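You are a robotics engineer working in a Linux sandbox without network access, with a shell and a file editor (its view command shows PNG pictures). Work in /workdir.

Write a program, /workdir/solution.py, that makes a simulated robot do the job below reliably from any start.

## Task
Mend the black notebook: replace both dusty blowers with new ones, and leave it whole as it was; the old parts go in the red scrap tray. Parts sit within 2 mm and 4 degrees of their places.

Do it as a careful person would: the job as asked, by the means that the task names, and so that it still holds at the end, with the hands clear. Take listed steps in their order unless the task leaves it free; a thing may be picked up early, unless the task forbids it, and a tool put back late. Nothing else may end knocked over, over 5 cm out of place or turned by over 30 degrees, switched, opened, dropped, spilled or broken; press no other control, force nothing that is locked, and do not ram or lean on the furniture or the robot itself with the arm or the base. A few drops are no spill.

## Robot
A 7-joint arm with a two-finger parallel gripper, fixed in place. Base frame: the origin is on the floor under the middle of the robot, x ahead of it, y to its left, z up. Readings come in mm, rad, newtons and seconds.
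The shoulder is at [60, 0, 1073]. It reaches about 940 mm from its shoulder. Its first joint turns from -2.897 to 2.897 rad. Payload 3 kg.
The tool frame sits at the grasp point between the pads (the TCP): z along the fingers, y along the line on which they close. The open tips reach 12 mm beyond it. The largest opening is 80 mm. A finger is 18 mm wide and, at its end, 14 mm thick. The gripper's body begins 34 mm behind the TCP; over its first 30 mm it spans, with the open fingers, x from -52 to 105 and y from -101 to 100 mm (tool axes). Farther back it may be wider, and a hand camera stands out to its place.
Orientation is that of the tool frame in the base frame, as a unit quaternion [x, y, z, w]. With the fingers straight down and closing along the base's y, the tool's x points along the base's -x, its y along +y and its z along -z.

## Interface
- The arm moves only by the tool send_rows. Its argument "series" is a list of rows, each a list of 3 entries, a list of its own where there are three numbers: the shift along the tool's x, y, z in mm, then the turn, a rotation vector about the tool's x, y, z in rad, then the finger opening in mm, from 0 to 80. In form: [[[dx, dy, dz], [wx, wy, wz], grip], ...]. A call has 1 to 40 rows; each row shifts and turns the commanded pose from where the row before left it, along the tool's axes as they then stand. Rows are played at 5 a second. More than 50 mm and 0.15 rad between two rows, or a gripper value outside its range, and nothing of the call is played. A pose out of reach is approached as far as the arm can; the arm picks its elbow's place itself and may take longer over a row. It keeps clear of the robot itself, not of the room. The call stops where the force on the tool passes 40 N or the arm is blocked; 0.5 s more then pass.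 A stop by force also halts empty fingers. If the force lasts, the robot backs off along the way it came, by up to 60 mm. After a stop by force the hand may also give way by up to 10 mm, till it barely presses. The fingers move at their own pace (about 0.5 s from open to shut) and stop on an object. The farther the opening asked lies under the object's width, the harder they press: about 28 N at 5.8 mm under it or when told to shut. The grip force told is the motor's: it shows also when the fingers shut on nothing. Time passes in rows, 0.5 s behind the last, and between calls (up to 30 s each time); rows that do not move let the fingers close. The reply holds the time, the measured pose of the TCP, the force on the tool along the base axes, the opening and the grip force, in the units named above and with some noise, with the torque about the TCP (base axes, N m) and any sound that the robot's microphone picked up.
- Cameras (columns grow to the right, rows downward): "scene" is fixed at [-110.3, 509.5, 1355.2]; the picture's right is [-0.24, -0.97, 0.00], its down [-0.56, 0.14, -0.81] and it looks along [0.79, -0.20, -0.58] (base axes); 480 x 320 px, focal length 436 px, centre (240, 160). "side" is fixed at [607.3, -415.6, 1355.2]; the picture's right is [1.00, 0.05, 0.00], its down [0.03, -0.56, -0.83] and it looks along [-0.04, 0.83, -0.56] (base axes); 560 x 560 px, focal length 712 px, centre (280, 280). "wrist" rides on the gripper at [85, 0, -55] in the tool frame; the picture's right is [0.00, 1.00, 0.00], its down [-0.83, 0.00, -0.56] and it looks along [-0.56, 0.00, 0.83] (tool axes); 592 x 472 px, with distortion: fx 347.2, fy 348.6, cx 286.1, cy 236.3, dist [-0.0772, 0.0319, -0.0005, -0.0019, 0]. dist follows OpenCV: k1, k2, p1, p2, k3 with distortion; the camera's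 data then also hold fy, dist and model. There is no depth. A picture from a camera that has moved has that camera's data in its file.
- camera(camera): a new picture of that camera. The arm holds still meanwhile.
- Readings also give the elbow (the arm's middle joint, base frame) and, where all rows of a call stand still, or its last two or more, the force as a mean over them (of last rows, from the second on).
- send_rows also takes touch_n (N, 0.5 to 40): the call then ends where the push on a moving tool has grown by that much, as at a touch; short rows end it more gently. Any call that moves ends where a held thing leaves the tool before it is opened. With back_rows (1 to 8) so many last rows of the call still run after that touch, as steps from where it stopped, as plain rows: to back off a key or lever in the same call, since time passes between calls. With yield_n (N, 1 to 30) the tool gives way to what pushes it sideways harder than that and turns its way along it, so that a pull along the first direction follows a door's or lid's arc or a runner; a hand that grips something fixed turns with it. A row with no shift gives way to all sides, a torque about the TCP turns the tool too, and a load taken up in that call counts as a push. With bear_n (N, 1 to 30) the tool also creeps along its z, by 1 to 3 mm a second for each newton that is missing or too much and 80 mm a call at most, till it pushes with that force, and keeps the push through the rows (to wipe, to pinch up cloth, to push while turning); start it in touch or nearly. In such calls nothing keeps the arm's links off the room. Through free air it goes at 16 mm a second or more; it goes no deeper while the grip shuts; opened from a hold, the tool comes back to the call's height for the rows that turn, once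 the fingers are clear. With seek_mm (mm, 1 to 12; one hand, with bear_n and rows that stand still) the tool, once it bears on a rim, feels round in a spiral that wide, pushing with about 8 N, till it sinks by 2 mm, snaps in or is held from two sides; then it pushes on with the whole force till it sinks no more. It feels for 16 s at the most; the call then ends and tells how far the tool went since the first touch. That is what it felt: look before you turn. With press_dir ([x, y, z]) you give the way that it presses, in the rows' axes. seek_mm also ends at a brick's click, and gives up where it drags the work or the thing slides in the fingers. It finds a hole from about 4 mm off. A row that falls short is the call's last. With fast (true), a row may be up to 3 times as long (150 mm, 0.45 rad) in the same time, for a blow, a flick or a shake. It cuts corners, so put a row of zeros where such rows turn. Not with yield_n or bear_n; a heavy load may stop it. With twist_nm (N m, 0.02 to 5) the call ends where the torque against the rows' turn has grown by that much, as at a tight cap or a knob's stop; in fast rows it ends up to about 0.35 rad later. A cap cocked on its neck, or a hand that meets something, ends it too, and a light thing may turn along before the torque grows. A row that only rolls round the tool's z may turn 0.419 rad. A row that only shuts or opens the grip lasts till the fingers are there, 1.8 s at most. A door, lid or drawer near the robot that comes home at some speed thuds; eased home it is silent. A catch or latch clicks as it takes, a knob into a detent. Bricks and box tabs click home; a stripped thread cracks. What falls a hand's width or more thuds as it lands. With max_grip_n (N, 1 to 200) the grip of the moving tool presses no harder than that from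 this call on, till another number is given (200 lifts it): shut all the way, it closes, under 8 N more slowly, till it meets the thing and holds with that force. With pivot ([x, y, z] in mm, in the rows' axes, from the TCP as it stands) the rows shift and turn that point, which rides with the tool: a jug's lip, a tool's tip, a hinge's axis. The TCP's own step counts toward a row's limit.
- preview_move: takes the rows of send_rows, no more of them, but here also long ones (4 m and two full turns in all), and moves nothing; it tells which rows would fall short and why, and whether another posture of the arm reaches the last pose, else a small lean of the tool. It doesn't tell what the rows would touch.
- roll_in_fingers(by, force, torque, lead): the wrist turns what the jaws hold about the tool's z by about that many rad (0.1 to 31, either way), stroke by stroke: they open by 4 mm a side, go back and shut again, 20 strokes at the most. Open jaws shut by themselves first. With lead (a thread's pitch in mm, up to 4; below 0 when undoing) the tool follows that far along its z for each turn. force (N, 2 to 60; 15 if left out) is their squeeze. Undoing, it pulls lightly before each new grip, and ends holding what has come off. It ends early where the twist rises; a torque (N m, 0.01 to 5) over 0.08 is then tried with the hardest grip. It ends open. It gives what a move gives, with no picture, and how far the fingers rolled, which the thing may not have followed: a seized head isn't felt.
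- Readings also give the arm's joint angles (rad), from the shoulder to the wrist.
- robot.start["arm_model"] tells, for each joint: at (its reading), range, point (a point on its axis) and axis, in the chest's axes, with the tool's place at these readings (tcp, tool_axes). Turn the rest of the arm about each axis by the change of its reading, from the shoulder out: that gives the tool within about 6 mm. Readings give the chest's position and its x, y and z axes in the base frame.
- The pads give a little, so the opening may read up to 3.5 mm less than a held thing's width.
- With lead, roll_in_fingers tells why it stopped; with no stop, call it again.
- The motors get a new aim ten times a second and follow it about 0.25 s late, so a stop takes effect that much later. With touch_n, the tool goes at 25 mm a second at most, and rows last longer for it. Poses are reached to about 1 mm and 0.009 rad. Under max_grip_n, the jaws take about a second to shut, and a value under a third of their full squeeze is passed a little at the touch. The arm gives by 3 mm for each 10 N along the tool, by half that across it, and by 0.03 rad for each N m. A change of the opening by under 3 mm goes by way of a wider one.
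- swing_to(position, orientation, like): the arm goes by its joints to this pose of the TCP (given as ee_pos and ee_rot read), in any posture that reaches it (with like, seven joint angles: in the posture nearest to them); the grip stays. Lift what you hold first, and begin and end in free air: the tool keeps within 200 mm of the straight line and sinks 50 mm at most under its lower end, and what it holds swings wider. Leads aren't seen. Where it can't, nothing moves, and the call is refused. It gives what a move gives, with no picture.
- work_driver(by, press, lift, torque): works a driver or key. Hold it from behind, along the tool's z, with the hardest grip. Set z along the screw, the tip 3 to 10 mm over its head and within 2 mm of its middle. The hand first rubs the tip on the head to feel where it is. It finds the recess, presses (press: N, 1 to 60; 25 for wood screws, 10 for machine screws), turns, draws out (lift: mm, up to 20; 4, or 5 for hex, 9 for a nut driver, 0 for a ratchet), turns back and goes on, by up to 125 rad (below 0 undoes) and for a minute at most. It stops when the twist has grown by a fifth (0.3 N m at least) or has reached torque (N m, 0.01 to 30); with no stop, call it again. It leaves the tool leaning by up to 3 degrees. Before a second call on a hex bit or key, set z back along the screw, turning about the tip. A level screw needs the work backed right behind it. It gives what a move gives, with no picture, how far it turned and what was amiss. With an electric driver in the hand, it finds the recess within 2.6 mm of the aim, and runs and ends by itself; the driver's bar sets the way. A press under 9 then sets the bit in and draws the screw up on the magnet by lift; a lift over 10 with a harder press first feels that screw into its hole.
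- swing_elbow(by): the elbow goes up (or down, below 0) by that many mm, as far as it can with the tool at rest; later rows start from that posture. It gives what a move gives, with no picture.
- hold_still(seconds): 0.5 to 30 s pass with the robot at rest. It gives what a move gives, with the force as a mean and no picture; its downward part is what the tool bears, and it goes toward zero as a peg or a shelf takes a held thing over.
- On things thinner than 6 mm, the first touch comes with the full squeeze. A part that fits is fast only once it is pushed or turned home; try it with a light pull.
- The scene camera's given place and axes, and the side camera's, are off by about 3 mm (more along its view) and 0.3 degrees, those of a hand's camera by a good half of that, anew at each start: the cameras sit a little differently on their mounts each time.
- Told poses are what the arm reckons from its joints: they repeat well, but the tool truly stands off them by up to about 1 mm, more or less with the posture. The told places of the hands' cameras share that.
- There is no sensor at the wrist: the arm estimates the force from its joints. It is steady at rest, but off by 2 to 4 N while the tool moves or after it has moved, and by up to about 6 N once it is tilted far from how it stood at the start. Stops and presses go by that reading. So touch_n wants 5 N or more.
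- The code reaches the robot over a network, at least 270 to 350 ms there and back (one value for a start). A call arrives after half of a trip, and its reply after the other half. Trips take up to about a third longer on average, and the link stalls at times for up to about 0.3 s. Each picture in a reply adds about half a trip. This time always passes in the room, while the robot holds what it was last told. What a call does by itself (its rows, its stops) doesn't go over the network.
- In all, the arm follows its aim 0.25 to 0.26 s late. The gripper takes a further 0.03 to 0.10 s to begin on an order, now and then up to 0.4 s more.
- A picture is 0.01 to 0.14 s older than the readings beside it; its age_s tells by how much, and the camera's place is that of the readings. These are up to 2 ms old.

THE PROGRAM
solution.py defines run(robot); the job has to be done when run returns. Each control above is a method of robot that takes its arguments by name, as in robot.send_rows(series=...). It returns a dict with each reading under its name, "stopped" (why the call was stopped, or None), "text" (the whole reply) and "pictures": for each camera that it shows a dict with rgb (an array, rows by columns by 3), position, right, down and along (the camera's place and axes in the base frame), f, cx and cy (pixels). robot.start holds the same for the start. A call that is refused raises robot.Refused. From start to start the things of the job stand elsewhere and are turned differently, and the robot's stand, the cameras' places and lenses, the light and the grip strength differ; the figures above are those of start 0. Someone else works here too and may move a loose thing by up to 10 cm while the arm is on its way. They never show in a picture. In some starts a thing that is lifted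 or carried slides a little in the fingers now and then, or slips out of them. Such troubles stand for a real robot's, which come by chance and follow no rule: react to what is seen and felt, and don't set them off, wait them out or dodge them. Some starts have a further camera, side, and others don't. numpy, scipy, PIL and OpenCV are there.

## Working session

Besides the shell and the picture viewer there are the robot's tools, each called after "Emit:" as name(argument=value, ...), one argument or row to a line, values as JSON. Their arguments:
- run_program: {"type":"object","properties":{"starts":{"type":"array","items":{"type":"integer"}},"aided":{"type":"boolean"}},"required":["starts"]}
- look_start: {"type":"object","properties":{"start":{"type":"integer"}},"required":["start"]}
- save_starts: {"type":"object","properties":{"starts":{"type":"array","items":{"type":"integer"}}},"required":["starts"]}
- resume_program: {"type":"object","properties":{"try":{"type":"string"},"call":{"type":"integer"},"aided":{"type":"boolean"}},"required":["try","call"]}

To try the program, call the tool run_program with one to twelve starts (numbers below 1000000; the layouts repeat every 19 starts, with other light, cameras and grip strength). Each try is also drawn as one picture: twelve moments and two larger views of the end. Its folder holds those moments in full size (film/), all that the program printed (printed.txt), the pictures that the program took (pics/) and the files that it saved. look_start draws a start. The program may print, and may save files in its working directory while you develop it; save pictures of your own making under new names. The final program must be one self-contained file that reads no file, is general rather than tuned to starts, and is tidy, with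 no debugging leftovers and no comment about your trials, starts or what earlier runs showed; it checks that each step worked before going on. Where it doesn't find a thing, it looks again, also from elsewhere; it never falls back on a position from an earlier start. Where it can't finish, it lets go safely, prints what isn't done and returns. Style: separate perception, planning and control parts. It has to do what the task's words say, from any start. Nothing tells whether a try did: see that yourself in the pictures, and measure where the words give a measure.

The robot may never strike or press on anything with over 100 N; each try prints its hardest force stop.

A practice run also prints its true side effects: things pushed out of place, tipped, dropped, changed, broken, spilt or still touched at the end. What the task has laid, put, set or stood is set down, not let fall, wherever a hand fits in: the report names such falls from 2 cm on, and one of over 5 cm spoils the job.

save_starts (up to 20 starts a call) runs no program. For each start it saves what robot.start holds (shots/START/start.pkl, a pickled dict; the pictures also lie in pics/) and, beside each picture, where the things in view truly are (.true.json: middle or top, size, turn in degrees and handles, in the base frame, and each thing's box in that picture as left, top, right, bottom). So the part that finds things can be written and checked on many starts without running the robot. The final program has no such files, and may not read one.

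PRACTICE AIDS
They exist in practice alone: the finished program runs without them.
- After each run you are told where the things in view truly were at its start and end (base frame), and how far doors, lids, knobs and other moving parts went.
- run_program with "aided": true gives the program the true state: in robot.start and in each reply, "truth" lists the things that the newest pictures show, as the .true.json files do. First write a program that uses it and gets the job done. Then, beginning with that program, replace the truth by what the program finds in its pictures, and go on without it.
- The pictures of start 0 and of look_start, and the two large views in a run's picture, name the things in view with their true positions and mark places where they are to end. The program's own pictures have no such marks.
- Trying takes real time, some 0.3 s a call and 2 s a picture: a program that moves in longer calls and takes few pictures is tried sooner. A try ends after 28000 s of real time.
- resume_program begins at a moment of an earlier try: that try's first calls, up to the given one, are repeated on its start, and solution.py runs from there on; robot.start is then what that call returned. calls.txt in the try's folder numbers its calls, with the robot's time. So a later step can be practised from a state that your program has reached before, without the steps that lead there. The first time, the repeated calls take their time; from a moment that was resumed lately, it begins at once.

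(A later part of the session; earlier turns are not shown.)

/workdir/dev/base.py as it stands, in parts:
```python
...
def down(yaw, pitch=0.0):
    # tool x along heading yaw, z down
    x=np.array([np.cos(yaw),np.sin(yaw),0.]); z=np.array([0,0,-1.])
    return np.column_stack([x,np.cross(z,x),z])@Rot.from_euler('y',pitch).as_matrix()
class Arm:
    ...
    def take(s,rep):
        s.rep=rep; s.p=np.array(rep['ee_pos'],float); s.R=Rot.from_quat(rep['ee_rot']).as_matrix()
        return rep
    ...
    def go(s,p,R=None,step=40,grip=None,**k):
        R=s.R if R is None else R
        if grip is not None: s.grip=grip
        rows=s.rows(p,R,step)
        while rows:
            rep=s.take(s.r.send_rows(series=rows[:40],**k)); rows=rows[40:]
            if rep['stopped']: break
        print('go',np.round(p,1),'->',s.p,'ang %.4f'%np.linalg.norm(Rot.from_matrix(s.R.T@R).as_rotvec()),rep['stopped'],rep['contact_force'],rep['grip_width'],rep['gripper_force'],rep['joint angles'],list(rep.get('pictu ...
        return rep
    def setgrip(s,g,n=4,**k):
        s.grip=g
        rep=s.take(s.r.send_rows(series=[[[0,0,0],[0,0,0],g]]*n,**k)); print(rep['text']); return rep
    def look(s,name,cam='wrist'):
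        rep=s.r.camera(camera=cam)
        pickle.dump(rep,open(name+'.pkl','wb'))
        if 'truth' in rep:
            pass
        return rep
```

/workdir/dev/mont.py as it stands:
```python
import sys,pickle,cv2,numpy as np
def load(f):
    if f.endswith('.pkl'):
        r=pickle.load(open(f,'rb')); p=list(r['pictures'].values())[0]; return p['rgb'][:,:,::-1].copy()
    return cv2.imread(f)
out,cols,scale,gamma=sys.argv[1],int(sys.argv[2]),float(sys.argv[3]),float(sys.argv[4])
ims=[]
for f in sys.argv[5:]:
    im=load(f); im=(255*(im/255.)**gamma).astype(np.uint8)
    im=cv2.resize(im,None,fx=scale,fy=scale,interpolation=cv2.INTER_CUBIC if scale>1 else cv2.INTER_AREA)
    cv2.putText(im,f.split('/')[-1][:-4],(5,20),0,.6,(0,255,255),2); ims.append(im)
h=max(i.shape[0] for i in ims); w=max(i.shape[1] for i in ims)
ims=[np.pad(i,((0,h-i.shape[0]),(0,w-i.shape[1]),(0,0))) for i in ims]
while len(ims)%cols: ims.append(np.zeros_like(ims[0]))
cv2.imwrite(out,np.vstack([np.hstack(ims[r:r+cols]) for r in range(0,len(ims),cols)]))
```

View /tmp/a.png

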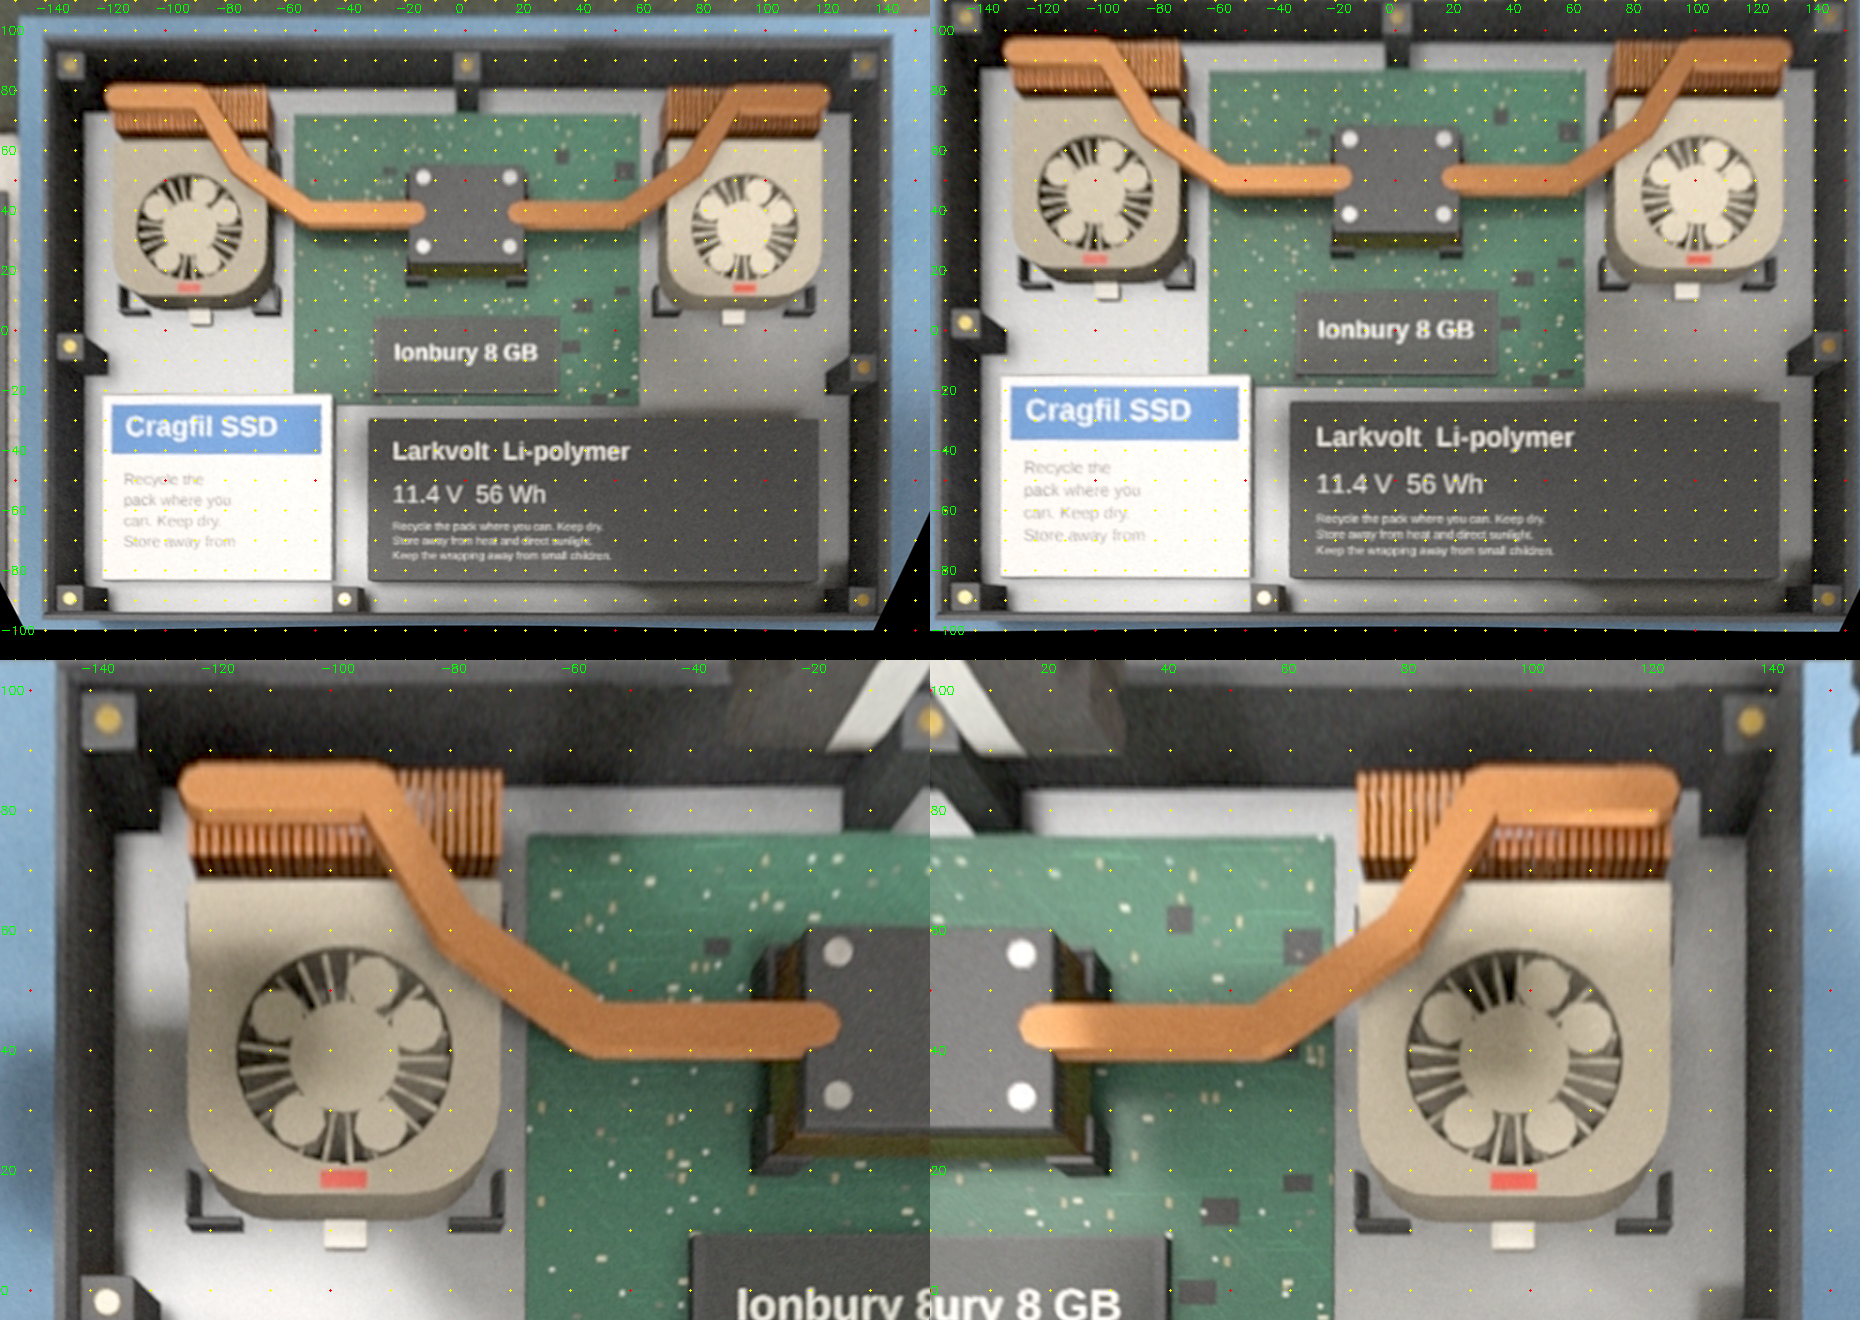

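```bash
cd /workdir; cat > dev/e3.py <<'EOF'
def T(a,names):
    rep=a.r.camera(camera='side'); r2=a.r.camera(camera='wrist')
    seen=set()
    for t in rep['truth']+r2['truth']:
        s=str((t['name'],t.get('centre'),t.get('yaw'),t.get('tilt')))
        if t['name'] in names and s not in seen: print('  T',s); seen.add(s)
def heard(rep): return [l for l in rep['text'].split('\n') if 'heard' in l]
def run(robot):
    a=Arm(robot)
    O=np.array([180,545,0.])
    W=lambda x,y,z:O+[x,y,z]
    H=down(np.pi); S=down(-np.pi/2)
    def go(p,R=H,**k):
        rep=a.go(p,R,**k); print('   ',heard(rep)) if heard(rep) else None
    go(W(0,42,800),grip=46)
    for i in range(3):
        rep=a.take(robot.hold_still(seconds=0.5)); print(a.p,rep['ee_rot'])
    for i in range(4):
        go(W(0,42,800)); print(a.rep['ee_rot'])
    go(W(0,42,775)); a.look('a')
    go(W(0,42,752),touch_n=6,step=5)
    z=a.p[2]
    go(W(0,42,z+1.5)); a.setgrip(0); a.look('b')
    go(W(0,42,z+8),step=2); go(W(0,42,800),step=10); a.look('c')
    go(W(0,-60,800)); a.look('c2')
    go(W(0,-160,800)); go(W(0,-160,770))
    go(W(0,-160,800))
    go(W(-330,-30,800)); go(W(-560,-60,800)); go(W(-560,-60,755)); go(W(-560,-60,725),touch_n=6,step=5)
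    a.setgrip(50); go(W(-560,-60,820)); a.look('d'); T(a,['heat pipe'])
    for sx in (-1,1):
        go(W(98*sx,42,820),grip=63); go(W(98*sx,42,775)); a.look('e%d'%sx)
        go(W(98*sx,42,752),touch_n=6,step=5)
        z=a.p[2]
        go(W(98*sx,42,z+1)); a.setgrip(0); a.look('f%d'%sx)
        go(W(98*sx,42,z+8),step=2); go(W(98*sx,42,795),step=10); a.look('g%d'%sx)
        go(W(290+45*sx,-75,795));go(W(290+45*sx,-75,770)); go(W(290+45*sx,-75,740),touch_n=6,step=5)
        a.setgrip(63); go(W(290+45*sx,-75,820)); a.look('h%d'%sx); T(a,['dusty blower'])
    for n,(x,y,z,yaw) in enumerate([(98,42,800,np.pi),(98,42,800,-np.pi/2),(98,20,800,0),(0,20,830,0),(0,30,800,-np.pi/2),(-98,42,800,-np.pi/2),(-98,42,800,np.pi),(0,42,800,np.pi),(0,0,900,-np.pi/2)]):
        if yaw==0 : go(W(x,y,z),S)
        go(W(x,y,z),down(yaw),grip=80); a.look('s%d'%n)
EOF
sed -i "s/rep\['gripper_force'\],rep\['joint angles'\],list(rep.get('pictures',{})))/rep['gripper_force'])/; s/,rep\['stopped'\],rep\['contact_force'\]/,str(rep['stopped'])[:12],rep['contact_force']/; s/print(rep\['text'\]); return rep/print('grip',rep['grip_width'],rep['gripper_force'],rep['mean force'],s.p,[l for l in rep['text'].split('\\\\n') if 'heard' in l]); return rep/" dev/base.py
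cat dev/base.py dev/e3.py > solution.py; python3 -c "import solution"
```

```text
(no output)
```

Emit:
resume_program(
  try="runs/003_start4",
  call=37,
  aided=true,
)

```text
start 4: the program ran to its end; ended at 170 s after 87 calls; force stops 0; side effects: none; picture: runs/004_start4/film.png
truly, at the start (base frame, mm): new blower middle [420.0, 605.0, 744.0], turned 0.0 degrees; new blower middle [520.0, 605.0, 744.0], turned 0.0 degrees; bottom cover middle [180.0, 545.0, 765.0], turned 0.0 degrees; scrap top [470.0, 470.0, 738.0], turned 0.0 degrees; red scrap tray middle [470.0, 470.0, 746.0], turned 0.0 degrees; blue work board middle [295.0, 535.0, 729.0], turned 0.0 degrees; black notebook middle [180.0, 548.0, 748.0], turned 0.0 degrees
truly, at the end (base frame, mm): new blower middle [420.0, 605.0, 744.0], turned 0.0 degrees; new blower middle [520.0, 605.0, 744.0], turned 0.0 degrees; heat pipe middle [-292.0, 509.0, 731.0], turned 0.0 degrees; bottom cover middle [-151.0, 524.0, 726.0], turned 0.0 degrees; dusty blower middle [425.0, 470.0, 743.0], turned 0.0 degrees; dusty blower middle [513.0, 470.0, 743.0], turned 0.0 degrees; scrap top [470.0, 470.0, 738.0], turned 0.0 degrees; black notebook middle [180.0, 548.0, 748.0], turned 0.0 degrees; blue work board middle [295.0, 535.0, 729.0], turned 0.0 degrees; notebook leaflet middle [180.0, 800.0, 857.0], turned 0.0 degrees; red scrap tray middle [470.0, 470.0, 746.0], turned 0.0 degrees; computer mouse middle [459.0, 804.0, 741.0], turned -4.0 degrees; memory module middle [185.0, 994.0, 916.0], turned 2.0 degrees
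truly, parts that move: laptop lid turns from 0 (shut) to 130 (open) degrees: -0 at the start, -0 to -0 on the way, -0 at the end
.6] 53.2 21.1
go [425. 470. 770.] -> [425.2 469.5 770.4] ang 0.0066 None [-1.1, 1.4, 0.5] 53.2 21.4
go [425. 470. 740.] -> [425.3 470.3 754.1] ang 0.0045 stopped in r [-1.5, 1.1, 0.7] 53.2 21.1
grip 63.2 0.0 [-1.24, 0.97, -0.38] [425.4 470.2 754.2] []
go [425. 470. 820.] -> [424.9 469.7 819.4] ang 0.0063 None [-0.6, -0.7, 0.2] 63.2 0.1
  T ('dusty blower', [425.0, 470.0, 743.0], 0.0, 0)
  T ('dusty blower', [278.0, 587.0, 750.0], 0.0, 0)
go [278. 587. 820.] -> [278.1 587.1 820.6] ang 0.0045 None [-1.3, 1.1, 1.2] 63.2 0.1
go [278. 587. 775.] -> [277.7 587.8 775.1] ang 0.0049 None [-0.2, 1.0, 1.4] 63.2 0.1
go [278. 587. 752.] -> [277.5 587.  759.4] ang 0.0045 stopped in r [-1.6, 1.0, 2.4] 63.5 0.2
go [278.  587.  760.4] -> [278.5 587.4 760.8] ang 0.0104 None [-1.0, 0.5, 0.3] 63.2 0.0
grip 53.2 21.1 [-1.01, 0.36, 0.25] [278.4 587.1 760.6] []
go [278.  587.  767.4] -> [277.6 586.5 767. ] ang 0.0045 None [-0.7, 0.9, -0.1] 53.2 21.6
    ['heard: pop']
go [278. 587. 795.] -> [277.6 587.7 795.1] ang 0.0045 None [-1.4, 0.0, -0.3] 53.2 21.0
go [515. 470. 795.] -> [516.1 469.5 795. ] ang 0.0028 None [-1.5, 0.0, 0.5] 53.2 20.8
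go [515. 470. 770.] -> [514.7 469.7 770.3] ang 0.0049 None [-1.3, -0.7, 0.8] 53.2 21.1
go [515. 470. 740.] -> [514.  470.2 754.5] ang 0.0049 stopped in r [0.0, -0.6, 0.1] 53.2 21.2
grip 63.2 0.0 [-0.02, -0.41, -0.12] [514.  470.2 754.5] []
go [515. 470. 820.] -> [515.3 469.8 820. ] ang 0.0087 None [-0.9, 0.1, 0.7] 63.2 0.2
  T ('dusty blower', [425.0, 470.0, 743.0], 0.0, 0)
  T ('dusty blower', [513.0, 470.0, 743.0], 0.0, 0)
go [278. 587. 800.] -> [278.5 587.4 798.6] ang 0.0104 None [-1.1, -0.9, 1.1] 79.9 0.0
go [278. 587. 800.] -> [278.2 587.3 800.5] ang 0.0040 None [-1.0, 1.0, 1.5] 79.9 0.1
go [278. 565. 800.] -> [277.7 564.9 799.7] ang 0.0020 None [-1.2, 0.8, 0.2] 79.9 0.1
go [278. 565. 800.] -> [278.3 564.7 800.2] ang 0.0098 None [-2.0, 1.6, 0.1] 79.9 0.0
go [180. 565. 830.] -> [180.1 565.8 829.7] ang 0.0129 None [-0.8, 0.2, 0.7] 79.9 0.1
go [180. 565. 830.] -> [180.4 564.7 829.9] ang 0.0094 None [-1.4, -0.2, 0.5] 79.9 0.1
go [180. 575. 800.] -> [179.8 575.7 799.7] ang 0.0072 None [-0.5, 0.8, -0.3] 79.9 0.1
go [ 82. 587. 800.] -> [ 81.5 586.1 800.3] ang 0.0077 None [-0.8, 0.4, 1.3] 79.9 0.0
go [ 82. 587. 800.] -> [ 82.1 587.9 800.3] ang 0.0123 None [-1.4, 0.2, 1.6] 79.9 0.0
go [180. 587. 800.] -> [180.4 587.3 800.6] ang 0.0075 None [-1.3, 0.5, 0.1] 79.9 0.0
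go [180. 545. 900.] -> [179.9 544.3 899.3] ang 0.0058 None [-1.5, 0.6, 1.3] 79.9 0.1
```

```bash
cd /workdir; R=runs/004_start4; head -42 $R/printed.txt | cut -c1-120;  python3 dev/mont.py /tmp/b.png 3 1 0.7 $R/{a,c,d,f-1,g1,s0,s1,s3,s8}.pkl
```

```text
go [180. 587. 800.] -> [179.6 588.2 800.9] ang 0.0045 None [-1.6, 0.6, 1.1] 45.9 0.1
[179.4 587.8 800.7] [-0.001, 1.0, -0.002, -0.001]
[179.4 587.8 800.7] [-0.001, 1.0, -0.002, -0.001]
[179.4 587.8 800.7] [-0.001, 1.0, -0.002, -0.001]
go [180. 587. 800.] -> [179.8 587.  799.7] ang 0.0087 None [-1.4, 1.5, 0.7] 45.9 0.1
[-0.001, 1.0, 0.003, -0.003]
go [180. 587. 800.] -> [180.3 587.  799.8] ang 0.0113 None [-1.0, 1.0, 0.4] 45.9 0.0
[0.004, 1.0, 0.0, 0.004]
go [180. 587. 800.] -> [180.1 587.  799.7] ang 0.0049 None [-0.5, 0.1, 0.1] 45.9 0.0
[-0.001, 1.0, -0.002, -0.001]
go [180. 587. 800.] -> [180.1 586.5 800.2] ang 0.0085 None [-1.2, 0.1, 0.9] 45.9 0.2
[-0.001, 1.0, 0.004, 0.001]
go [180. 587. 775.] -> [179.5 587.2 775.7] ang 0.0066 None [-1.0, 0.4, 1.5] 45.9 0.1
go [180. 587. 752.] -> [179.4 586.8 760.7] ang 0.0066 stopped in r [-1.6, 0.0, 2.0] 45.9 0.3
go [180.  587.  762.2] -> [180.6 587.1 761.9] ang 0.0063 None [-1.6, 0.9, 1.2] 45.9 0.0
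grip 33.8 21.4 [-2.18, -0.05, 1.03] [180.6 586.9 762. ] []
go [180.  587.  768.7] -> [180.1 587.3 768.1] ang 0.0075 None [-2.0, 0.1, -0.2] 33.8 21.1
    ['heard: pop']
go [180. 587. 800.] -> [179.5 586.7 800.5] ang 0.0085 None [-1.6, 0.7, -0.1] 33.8 21.1
go [180. 485. 800.] -> [180.  485.  799.6] ang 0.0087 None [-1.5, 2.2, -0.6] 33.8 21.0
go [180. 385. 800.] -> [180.1 385.  800.4] ang 0.0060 None [-0.6, 0.7, -1.1] 33.8 21.5
go [180. 385. 770.] -> [179.8 385.2 769.7] ang 0.0057 None [-0.9, 1.5, 0.0] 33.8 21.6
go [180. 385. 800.] -> [180.6 385.2 799.9] ang 0.0072 None [-1.1, 1.2, -0.8] 33.8 20.4
go [-150.  515.  800.] -> [-150.7  514.2  800.1] ang 0.0060 None [0.0, 0.2, -0.3] 33.8 20.5
go [-380.  485.  800.] -> [-292.3  495.8  800.8] ang 0.0057 None [-0.5, 1.8, -0.4] 33.8 20.9
go [-380.  485.  755.] -> [-291.8  495.7  800.8] ang 0.0057 None [-0.8, 0.6, -0.4] 33.8 21.1
go [-380.  485.  725.] -> [-291.8  495.7  800.4] ang 0.0057 None [-0.5, 0.3, -0.3] 33.8 21.5
grip 49.7 0.1 [-0.54, 0.41, 0.2] [-291.8  495.7  800.4] []
go [-380.  485.  820.] -> [-291.8  495.7  800.4] ang 0.0057 None [-0.6, 0.4, 0.2] 49.7 0.1
  T ('heat pipe', [-292.0, 509.0, 731.0], 0.0, 10)
go [ 82. 587. 820.] -> [ 81.2 586.3 819.8] ang 0.0066 None [-0.2, 1.1, 0.5] 62.9 0.1
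go [ 82. 587. 775.] -> [ 83.3 586.9 774.8] ang 0.0049 None [-0.4, 0.5, 0.7] 62.9 0.1
go [ 82. 587. 752.] -> [ 82.1 587.1 759.2] ang 0.0066 stopped in r [-1.5, 0.2, 1.8] 62.9 0.2
go [ 82.  587.  760.2] -> [ 82.8 586.4 760.3] ang 0.0092 None [-1.6, 0.8, 1.8] 62.9 0.1
grip 53.2 21.5 [-0.93, 0.89, 1.77] [ 82.2 586.1 760.3] []
go [ 82.  587.  767.2] -> [ 81.5 587.1 767.2] ang 0.0045 None [-1.1, 0.1, -0.6] 53.2 20.9
    ['heard: pop']
go [ 82. 587. 795.] -> [ 82.1 587.1 794.7] ang 0.0063 None [-1.3, 0.8, 0.5] 53.2 20.6
go [425. 470. 795.] -> [425.3 470.2 794.5] ang 0.0040 None [-1.7, 0.8, -0.6] 53.2 21.1
go [425. 470. 770.] -> [425.2 469.5 770.4] ang 0.0066 None [-1.1, 1.4, 0.5] 53.2 21.4
go [425. 470. 740.] -> [425.3 470.3 754.1] ang 0.0045 stopped in r [-1.5, 1.1, 0.7] 53.2 21.1
grip 63.2 0.0 [-1.24, 0.97, -0.38] [425.4 470.2 754.2] []
```

View /tmp/b.png

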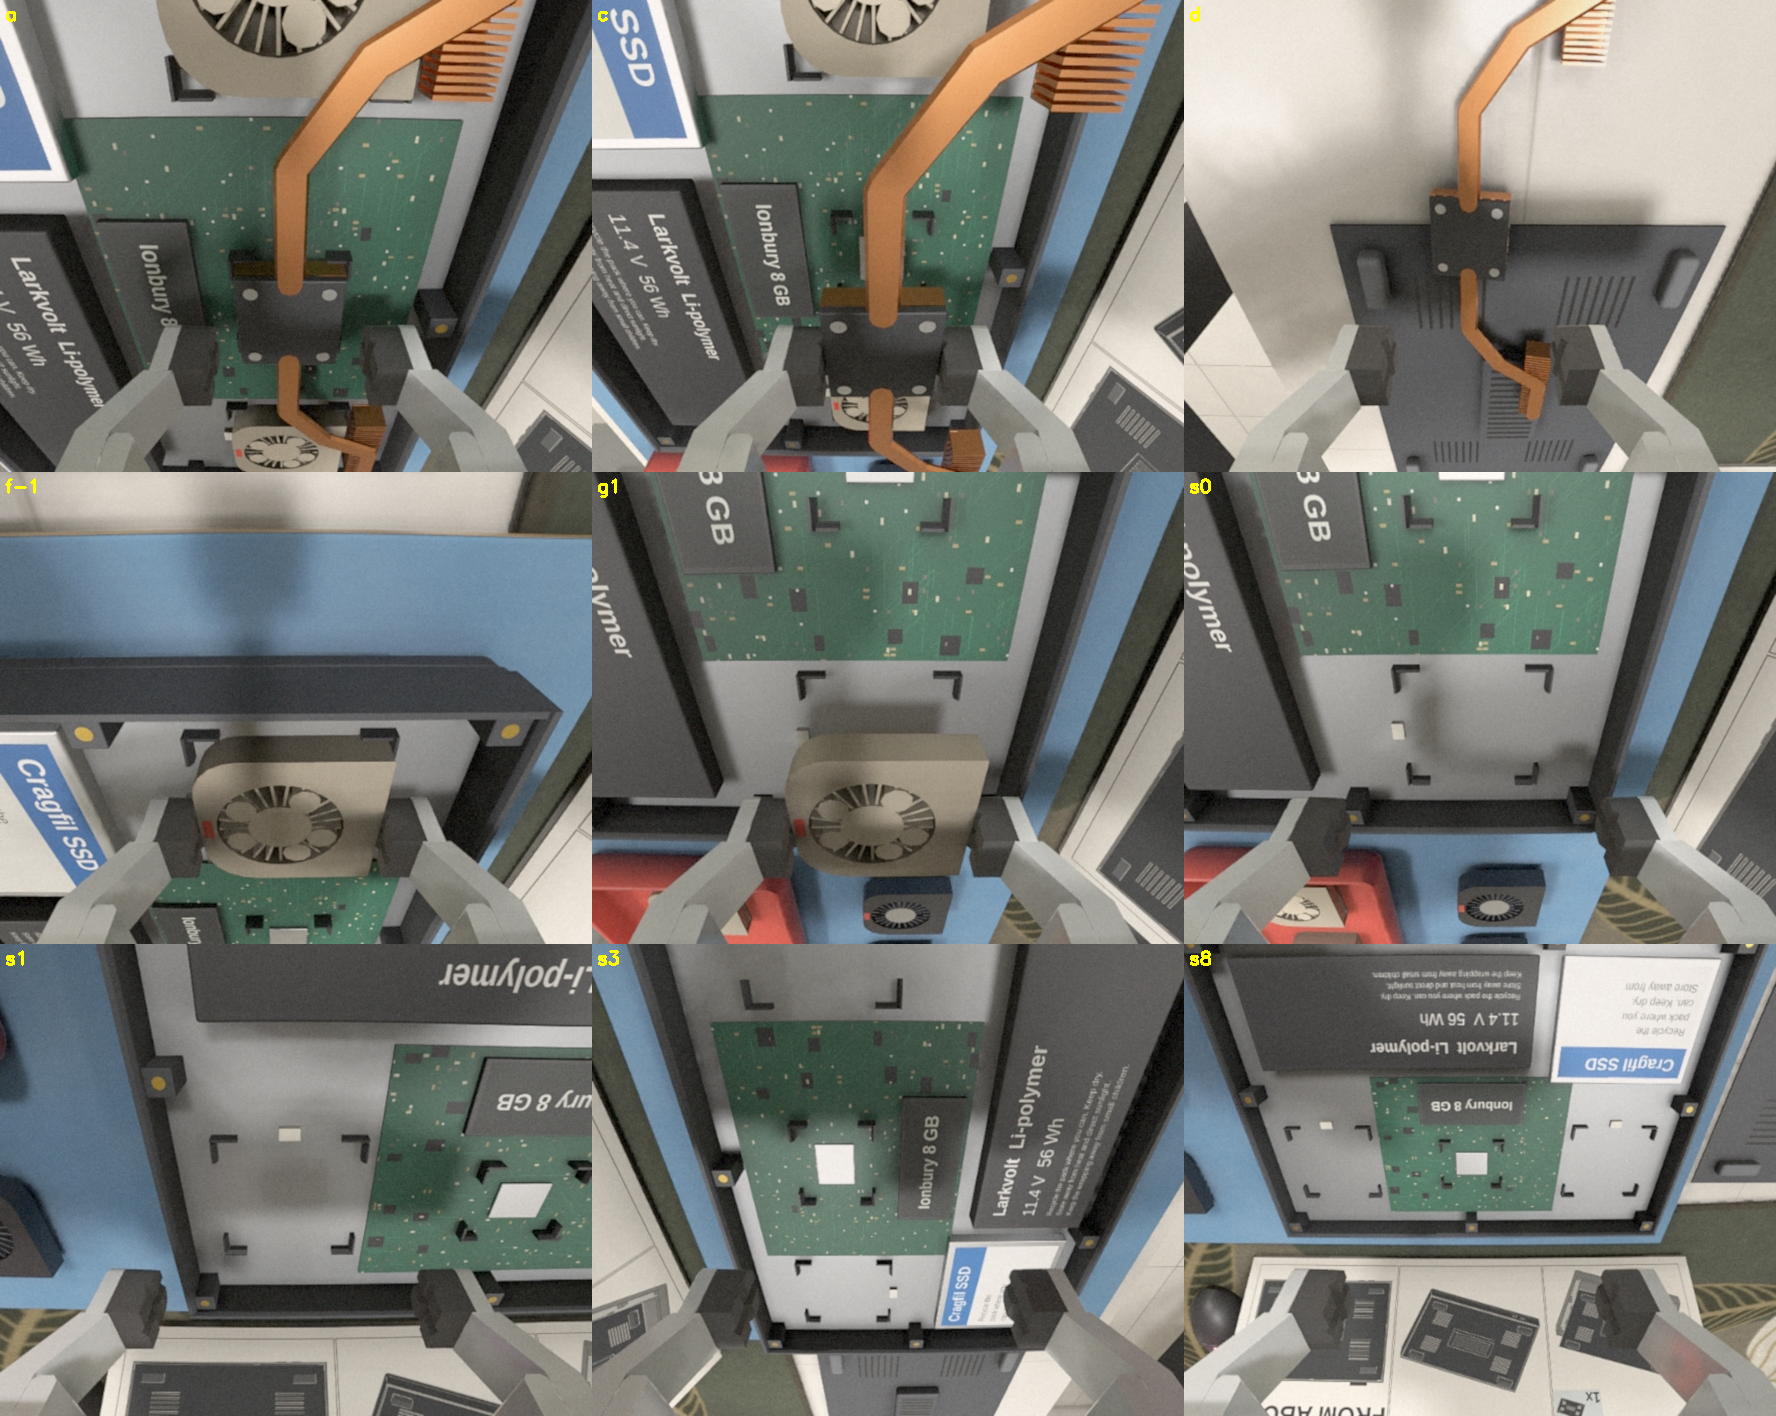

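```bash
cd /workdir; cat > dev/base.py <<'EOF'
import numpy as np, cv2, pickle
from scipy.spatial.transform import Rotation as Rot
np.set_printoptions(suppress=True,linewidth=200)
def down(yaw, pitch=0.0):
    x=np.array([np.cos(yaw),np.sin(yaw),0.]); z=np.array([0,0,-1.])
    return np.column_stack([x,np.cross(z,x),z])@Rot.from_euler('y',pitch).as_matrix()
def heard(rep): return [l for l in rep['text'].split('\n') if 'heard' in l]
class Arm:
    def __init__(s,robot):
        s.r=robot; s.take(robot.start); s.grip=robot.start['grip_width'] if robot.start['gripper_force']<3 else 0; s.cp=s.p.copy(); s.cR=s.R.copy()
        s.grip=min(s.grip,80)
    def take(s,rep):
        s.rep=rep; s.p=np.array(rep['ee_pos'],float); s.R=Rot.from_quat(rep['ee_rot']).as_matrix()
        return rep
    def err(s):
        return '%s %s'%(np.round(s.p-s.cp,1),np.round(1000*Rot.from_matrix(s.R@s.cR.T).as_rotvec()))
    def go(s,p,R=None,step=40,grip=None,say=True,still=0,**k):
        R=s.cR if R is None else R; p=np.array(p,float)
        if grip is not None: s.grip=grip
        rv=Rot.from_matrix(s.cR.T@R).as_rotvec(); d=p-s.cp
        n=int(max(1,np.ceil(np.linalg.norm(d)/step),np.ceil(np.linalg.norm(rv)/0.13)))
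        rows=[];Rc=s.cR
        for i in range(n):
            rows.append([(Rc.T@d/n).tolist(),(rv/n).tolist(),s.grip]); Rc=Rc@Rot.from_rotvec(rv/n).as_matrix()
        rows+=[[[0,0,0],[0,0,0],s.grip]]*still
        rep=s.take(s.r.send_rows(series=rows,**k))
        if rep['stopped'] or np.linalg.norm(s.p-p)>4:
            if np.linalg.norm(d)>0:
                t=np.clip((s.p-s.cp)@d/(d@d),0,1); s.cp=s.cp+t*d; s.cR=s.cR@Rot.from_rotvec(rv*t).as_matrix()
        else: s.cp=p; s.cR=R
        if say: print('go',np.round(p,1),'->',s.p,s.err(),str(rep['stopped'])[:12],rep['contact_force'],rep['grip_width'],rep['gripper_force'],*heard(rep))
        return rep
    def setgrip(s,g,n=4,**k):
        s.grip=g
        rep=s.take(s.r.send_rows(series=[[[0,0,0],[0,0,0],g]]*n,**k)); print('grip',rep['grip_width'],rep['gripper_force'],rep.get('mean force'),s.p,s.err(),*heard(rep)); return rep
    def look(s,name,cam='wrist'):
        rep=s.r.camera(camera=cam)
        pickle.dump(rep,open(name+'.pkl','wb'))
        return rep
    def T(s,names,cam='wrist'):
        for t in s.r.camera(camera=cam)['truth']:
            if t['name'] in names: print('  T',t['name'],t.get('centre'),t.get('yaw'),t.get('tilt'),t.get('foot_top_z'))
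EOF
cat > dev/e4.py <<'EOF'
def run(robot):
    a=Arm(robot)
    O=np.array([180,545,0.])
    W=lambda x,y,z:O+[x,y,z]
    H=down(0); S=down(-np.pi/2)
    a.go(W(100,40,850),H)
    for i in range(5): a.go(a.cp+[0,0,-.3])
    for i in range(3): a.setgrip(80,2)
    for i in range(4): a.go(a.cp+[0,0,-5],step=1)
    for i in range(4): a.go(a.cp+[0,0,-5],step=1,touch_n=8)
    for i in range(3): a.go(a.cp+[0,0,5],step=1,still=5)
    print(robot.preview_move(series=[[[600,0,0],[0,0,0],80]])['text'])
    print(robot.preview_move(series=[[[60,0,0],[0,0,0],80]]))
    a.go(W(240,60,800),H,grip=66); a.look('a')
    a.go(W(240,60,752),step=10); a.setgrip(0); a.go(W(240,60,760),step=2); a.go(W(240,60,790));a.look('b')
    a.go(W(98,42,790)); a.look('c'); a.go(W(98,42,768)); a.look('d')
    for dx,dy in [(0,0),(1,0),(2,0),(3,0),(-1,0),(-2,0),(0,1),(0,2),(0,-1),(0,-2),(0,-3)]:
        print('offset',dx,dy)
        a.go(W(98+dx,42+dy,768),say=False)
        a.go(W(98+dx,42+dy,752),step=2,touch_n=8)
        a.go(a.cp+[0,0,-3],step=1,still=2)
        a.T(['new blower'])
        a.go(W(98+dx,42+dy,768),step=3)
EOF
cat dev/base.py dev/e4.py > solution.py; tail -1 runs/004_start4/calls.txt
```

```text
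124 169.5 s camera
```

Emit:
resume_program(
  try="runs/004_start4",
  call=124,
  aided=true,
)

```text
start 4: the program ran to its end; ended at 303 s after 88 calls; force stops 0; side effects: nb blower0 is still touched; picture: runs/005_start4/film.png
truly, at the start (base frame, mm): new blower middle [420.0, 605.0, 744.0], turned 0.0 degrees; new blower middle [520.0, 605.0, 744.0], turned 0.0 degrees; bottom cover middle [180.0, 545.0, 765.0], turned 0.0 degrees; scrap top [470.0, 470.0, 738.0], turned 0.0 degrees; red scrap tray middle [470.0, 470.0, 746.0], turned 0.0 degrees; blue work board middle [295.0, 535.0, 729.0], turned 0.0 degrees; black notebook middle [180.0, 548.0, 748.0], turned 0.0 degrees
truly, at the end (base frame, mm): new blower middle [278.0, 584.0, 762.0], turned 0.0 degrees; new blower middle [520.0, 605.0, 744.0], turned 0.0 degrees; heat pipe middle [-292.0, 511.0, 731.0], turned 0.0 degrees; bottom cover middle [-151.0, 524.0, 726.0], turned 0.0 degrees; dusty blower middle [425.0, 470.0, 743.0], turned 0.0 degrees; dusty blower middle [514.0, 470.0, 743.0], turned 0.0 degrees; scrap top [470.0, 470.0, 738.0], turned 0.0 degrees; blue work board middle [295.0, 535.0, 729.0], turned 0.0 degrees; black notebook middle [180.0, 548.0, 748.0], turned 0.0 degrees; red scrap tray middle [470.0, 470.0, 746.0], turned 0.0 degrees; notebook leaflet middle [180.0, 800.0, 857.0], turned 0.0 degrees; computer mouse middle [459.0, 804.0, 741.0], turned -4.0 degrees; memory module middle [185.0, 994.0, 916.0], turned 2.0 degrees
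truly, parts that move: laptop lid turns from 0 (shut) to 130 (open) degrees: -0 at the start, -0 to -0 on the way, -0 at the end
new blower [276.0, 587.0, 754.0] 0.0 0 [748.0, 759.0]
  T new blower [520.0, 605.0, 744.0] 0.0 0 [739.0, 750.0]
go [276. 587. 768.] -> [275.6 586.7 768.3] [-0.4 -0.3  0.3] [-4.  6.  2.] None [-0.7, -0.7, -0.5] 53.2 20.6
offset 0 1
go [278. 588. 752.] -> [278.1 587.6 759.2] [ 0.1 -0.4  0. ] [-4.  6.  2.] stopped in r [-0.7, 0.2, 2.9] 53.2 21.0
go [278.  588.  756.2] -> [278.1 587.7 759. ] [ 0.1 -0.3  2.8] [-6.  6.  0.] None [-1.8, -1.7, 8.3] 53.5 21.1
  T new blower [278.0, 588.0, 753.0] 0.0 1 [747.0, 759.0]
  T new blower [520.0, 605.0, 744.0] 0.0 0 [739.0, 750.0]
go [278. 588. 768.] -> [277.6 587.3 767.6] [-0.4 -0.7 -0.4] [-4.  6.  2.] None [-1.1, 0.6, -0.2] 53.2 21.6
offset 0 2
go [278. 589. 752.] -> [278.  589.3 760.3] [0.  0.3 0. ] [6. 4. 2.] stopped in r [-1.1, 0.6, 1.6] 53.2 20.9
go [278.  589.  757.3] -> [278.1 587.9 759.2] [ 0.1 -1.1  1.9] [-6.  0.  2.] None [-1.2, -3.3, 7.0] 53.2 20.8
  T new blower [278.0, 588.0, 753.0] 0.0 1 [747.0, 759.0]
  T new blower [520.0, 605.0, 744.0] 0.0 0 [739.0, 750.0]
go [278. 589. 768.] -> [277.4 588.5 767.8] [-0.6 -0.5 -0.2] [-4.  0.  2.] None [-0.9, 0.8, -0.1] 53.2 21.0
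offset 0 -1
go [278. 586. 752.] -> [277.6 585.8 759.2] [-0.4 -0.2  0. ] [-4. -2.  2.] stopped in r [-1.2, -0.3, 2.3] 53.2 21.2
go [278.  586.  756.2] -> [277.7 585.9 759.1] [-0.3 -0.1  2.9] [-6.  2.  0.] None [-0.9, -1.6, 7.8] 53.5 21.4
  T new blower [278.0, 586.0, 753.0] 0.0 1 [747.0, 759.0]
  T new blower [520.0, 605.0, 744.0] 0.0 0 [739.0, 750.0]
go [278. 586. 768.] -> [277.6 585.6 767.2] [-0.4 -0.4 -0.8] [0. 4. 2.] None [-0.4, 0.7, 0.5] 53.2 20.9
offset 0 -2
go [278. 585. 752.] -> [277.2 584.8 759.1] [-0.8 -0.2  0. ] [-6.  2.  0.] stopped in r [-1.8, -0.8, 1.6] 53.2 21.5
go [278.  585.  756.1] -> [277.3 585.  758.9] [-0.7  0.   2.8] [-8.  2.  0.] None [-2.7, -2.3, 7.1] 53.5 21.2
  T new blower [278.0, 585.0, 753.0] 0.0 1 [747.0, 759.0]
  T new blower [520.0, 605.0, 744.0] 0.0 0 [739.0, 750.0]
go [278. 585. 768.] -> [277.6 584.7 768.3] [-0.4 -0.3  0.3] [-4.  2.  0.] None [-1.9, 0.2, 1.0] 53.2 20.5
offset 0 -3
go [278. 584. 752.] -> [277.7 584.  759.1] [-0.3  0.   0. ] [-8.  2.  0.] stopped in r [-1.1, -0.2, 1.5] 53.2 20.7
go [278.  584.  756.1] -> [278.2 584.  759.3] [0.2 0.  3.2] [-4.  4.  0.] None [-0.9, 0.0, 6.7] 53.2 20.6
  T new blower [278.0, 584.0, 753.0] 0.0 0 [747.0, 759.0]
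  T new blower [520.0, 605.0, 744.0] 0.0 0 [739.0, 750.0]
go [278. 584. 768.] -> [277.9 583.7 768. ] [-0.1 -0.3  0. ] [-2.  6.  0.] None [-1.7, 0.4, 0.2] 53.2 21.1
```

```bash
cd /workdir; R=runs/005_start4; grep -v "520.0, 605" $R/printed.txt | head -62 | cut -c1-330;  python3 dev/mont.py /tmp/b.png 2 1.3 0.7 $R/{a,b,c,d}.pkl
```

```text
go [280. 585. 850.] -> [279.4 584.8 849.6] [-0.6 -0.2 -0.4] [-8.  4.  4.] None [-1.0, 0.7, 1.5] 79.9 0.1
go [280.  585.  849.7] -> [279.6 584.6 849.7] [-0.4 -0.4  0. ] [-6.  2. -2.] None [-0.2, 1.2, 1.7] 79.9 0.0
go [280.  585.  849.4] -> [279.6 584.6 848.4] [-0.4 -0.4 -1. ] [-6.  4. -2.] None [-1.2, 1.3, 2.3] 79.9 0.0
go [280.  585.  849.1] -> [279.6 584.6 848.6] [-0.4 -0.4 -0.5] [-6.  2. -2.] None [-1.3, 1.2, 2.5] 79.9 0.0
go [280.  585.  848.8] -> [279.6 584.6 848.5] [-0.4 -0.4 -0.3] [-6.  4. -2.] None [-1.5, 0.9, 2.5] 79.9 0.0
go [280.  585.  848.5] -> [279.7 584.6 848.5] [-0.3 -0.4 -0. ] [-6.  4. -2.] None [-1.5, 0.8, 2.4] 79.9 0.1
grip 79.9 0.1 [-1.52, 0.82, 2.64] [279.7 584.6 848.5] [-0.3 -0.4 -0. ] [-6.  4. -2.]
grip 79.9 0.1 [-1.83, 0.77, 2.57] [279.6 584.6 848.5] [-0.4 -0.4 -0. ] [-6.  4. -2.]
grip 79.9 0.0 [-1.98, 0.59, 2.66] [279.6 584.6 848.5] [-0.4 -0.4 -0. ] [-6.  4. -2.]
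go [280.  585.  843.5] -> [279.8 584.4 843.3] [-0.2 -0.6 -0.2] [-6.  2. -2.] None [-0.4, 0.8, 1.0] 79.9 0.1
go [280.  585.  838.5] -> [280.  584.6 838.3] [ 0.  -0.4 -0.2] [-6.  2. -2.] None [-0.9, 0.0, 1.4] 79.9 0.0
go [280.  585.  833.5] -> [280.  584.6 833.2] [ 0.  -0.4 -0.3] [-6.  4. -2.] None [-1.4, 0.8, 2.0] 79.9 0.2
go [280.  585.  828.5] -> [280.  584.6 827.8] [ 0.  -0.4 -0.7] [-6.  4. -2.] None [-0.7, 0.6, 1.5] 79.9 0.0
go [280.  585.  823.5] -> [280.4 584.8 823.2] [ 0.4 -0.2 -0.3] [-6.  4. -2.] None [-1.1, 0.1, 1.3] 79.9 0.2
go [280.  585.  818.5] -> [280.3 584.6 818.1] [ 0.3 -0.4 -0.4] [-6.  2. -2.] None [-0.8, 0.5, 0.8] 79.9 0.1
go [280.  585.  813.5] -> [279.7 584.7 812.6] [-0.3 -0.3 -0.9] [-6.  4. -2.] None [-1.0, 0.4, 2.1] 79.9 0.1
go [280.  585.  808.5] -> [279.7 584.6 808.1] [-0.3 -0.4 -0.4] [-6.  4. -2.] None [-1.1, 0.2, 1.0] 79.9 0.0
go [280.  585.  813.5] -> [279.6 584.2 813.3] [-0.4 -0.8 -0.2] [-6.  4. -2.] None [-2.0, 0.5, -0.2] 79.9 0.0
go [280.  585.  818.5] -> [279.9 584.3 818. ] [-0.1 -0.7 -0.5] [-6.  4. -2.] None [-1.1, -0.4, 0.6] 79.9 0.1
go [280.  585.  823.5] -> [279.9 584.9 823.2] [-0.1 -0.1 -0.3] [-6.  4. -2.] None [-1.2, -0.3, 0.5] 79.9 0.1
would fall short: row 1 (row 1: the arm is stretched; short by 264.0 mm and 0.0 rad; no clear posture reaches the last pose from here)
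go [420. 605. 800.] -> [418.  605.2 799.7] [-2.   0.2 -0.3] [-6.  2. -2.] None [-1.1, 0.3, 0.7] 65.9 0.0
go [420. 605. 752.] -> [419.9 605.1 751.2] [-0.1  0.1 -0.8] [-6.  4. -2.] None [-1.6, 1.2, 0.7] 65.9 0.1
grip 53.2 21.2 [-1.39, 0.8, 0.98] [419.8 605.  750.9] [-0.2  0.  -1.1] [-6.  4. -2.]
go [420. 605. 760.] -> [419.8 604.4 759.2] [-0.2 -0.6 -0.8] [-6.  4. -2.] None [-0.9, -0.7, -0.8] 53.2 21.4
go [420. 605. 790.] -> [419.8 604.2 789.1] [-0.2 -0.8 -0.9] [-6.  4. -2.] None [-1.1, 0.0, -0.9] 53.2 21.3
go [278. 587. 790.] -> [278.2 587.  789.6] [ 0.2  0.  -0.4] [-6.  4. -2.] None [-1.2, 0.6, -0.3] 53.2 21.2
go [278. 587. 768.] -> [278.  586.3 768.3] [ 0.  -0.7  0.3] [-6.  2. -2.] None [-2.2, -0.3, 0.6] 53.2 21.0
offset 0 0
go [278. 587. 752.] -> [277.8 586.9 759.1] [-0.2 -0.1  0. ] [-10.   2.  -4.] stopped in r [-0.9, 1.3, 1.8] 53.2 20.6
go [278.  587.  756.1] -> [277.9 586.8 759.1] [-0.1 -0.2  3. ] [-8.  4. -4.] None [-1.8, -2.6, 6.7] 53.5 20.7
  T new blower [278.0, 587.0, 753.0] 0.0 1 [747.0, 759.0]
go [278. 587. 768.] -> [277.5 586.4 767.5] [-0.5 -0.6 -0.5] [-4.  6. -2.] None [-0.7, 0.3, 0.4] 53.2 20.8
offset 1 0
go [279. 587. 752.] -> [278.4 586.4 759.3] [-0.6 -0.6  0. ] [-4.  6. -2.] stopped in r [-1.7, -0.6, 1.8] 53.2 20.9
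go [279.  587.  756.3] -> [278.3 586.5 759.2] [-0.7 -0.5  2.9] [-6.  4. -2.] None [-1.9, -2.1, 7.7] 53.5 21.0
  T new blower [278.0, 587.0, 753.0] 0.0 1 [747.0, 759.0]
go [279. 587. 768.] -> [279.  586.2 767.4] [ 0.  -0.8 -0.6] [-4.  8. -4.] None [-1.9, -0.4, 1.5] 53.2 21.0
offset 2 0
go [280. 587. 752.] -> [279.9 587.3 760.1] [-0.1  0.3  0. ] [ 6. -2. -6.] stopped in r [-0.9, 0.6, 1.2] 53.2 21.1
go [280.  587.  757.1] -> [279.8 587.2 760. ] [-0.2  0.2  2.9] [ 6.  2. -4.] None [-2.5, -0.5, 6.0] 53.2 21.1
  T new blower [280.0, 587.0, 754.0] 0.0 0 [748.0, 759.0]
go [280. 587. 768.] -> [279.7 586.2 767.5] [-0.3 -0.8 -0.5] [ 0.  8. -6.] None [0.1, 0.4, 1.0] 53.2 21.4
offset 3 0
go [281. 587. 752.] -> [280.8 587.4 760.4] [-0.2  0.4  0. ] [ 2.  8. -6.] stopped in r [-0.7, 0.4, 2.0] 53.2 20.8
go [281.  587.  757.4] -> [281.2 587.  760.1] [0.2 0.  2.7] [ 8.  2. -6.] None [-0.9, 0.2, 6.9] 53.2 21.1
  T new blower [281.0, 587.0, 754.0] 0.0 0 [748.0, 759.0]
go [281. 587. 768.] -> [280.9 586.1 768.1] [-0.1 -0.9  0.1] [ 0.  6. -6.] None [-1.4, -1.1, 1.4] 53.2 20.7
offset -1 0
go [277. 587. 752.] -> [276.9 586.6 759.4] [-0.1 -0.4  0. ] [ 0.  6. -6.] stopped in r [-0.8, 0.1, 3.1] 53.2 20.6
go [277.  587.  756.4] -> [277.1 586.8 759.3] [ 0.1 -0.2  2.9] [-6.  6. -6.] None [-4.4, -4.5, 17.0] 53.5 21.4
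  T new blower [277.0, 587.0, 753.0] 0.0 1 [747.0, 759.0]
go [277. 587. 768.] -> [276.4 586.  767.6] [-0.6 -1.  -0.4] [-4.  8.  2.] None [-2.0, 0.5, 0.3] 53.2 20.7
offset -2 0
go [276. 587. 752.] -> [276.  587.2 760.3] [0.  0.2 0. ] [-2.  8.  2.] stopped in r [0.0, 0.8, 1.5] 53.2 20.7
go [276.  587.  757.3] -> [275.9 586.9 760. ] [-0.1 -0.1  2.7] [ 4. 10.  2.] None [-0.9, -0.4, 7.1] 53.2 20.6
  T new blower [276.0, 587.0, 754.0] 0.0 0 [748.0, 759.0]
go [276. 587. 768.] -> [275.6 586.7 768.3] [-0.4 -0.3  0.3] [-4.  6.  2.] None [-0.7, -0.7, -0.5] 53.2 20.6
offset 0 1
go [278. 588. 752.] -> [278.1 587.6 759.2] [ 0.1 -0.4  0. ] [-4.  6.  2.] stopped in r [-0.7, 0.2, 2.9] 53.2 21.0
go [278.  588.  756.2] -> [278.1 587.7 759. ] [ 0.1 -0.3  2.8] [-6.  6.  0.] None [-1.8, -1.7, 8.3] 53.5 21.1
  T new blower [278.0, 588.0, 753.0] 0.0 1 [747.0, 759.0]
```

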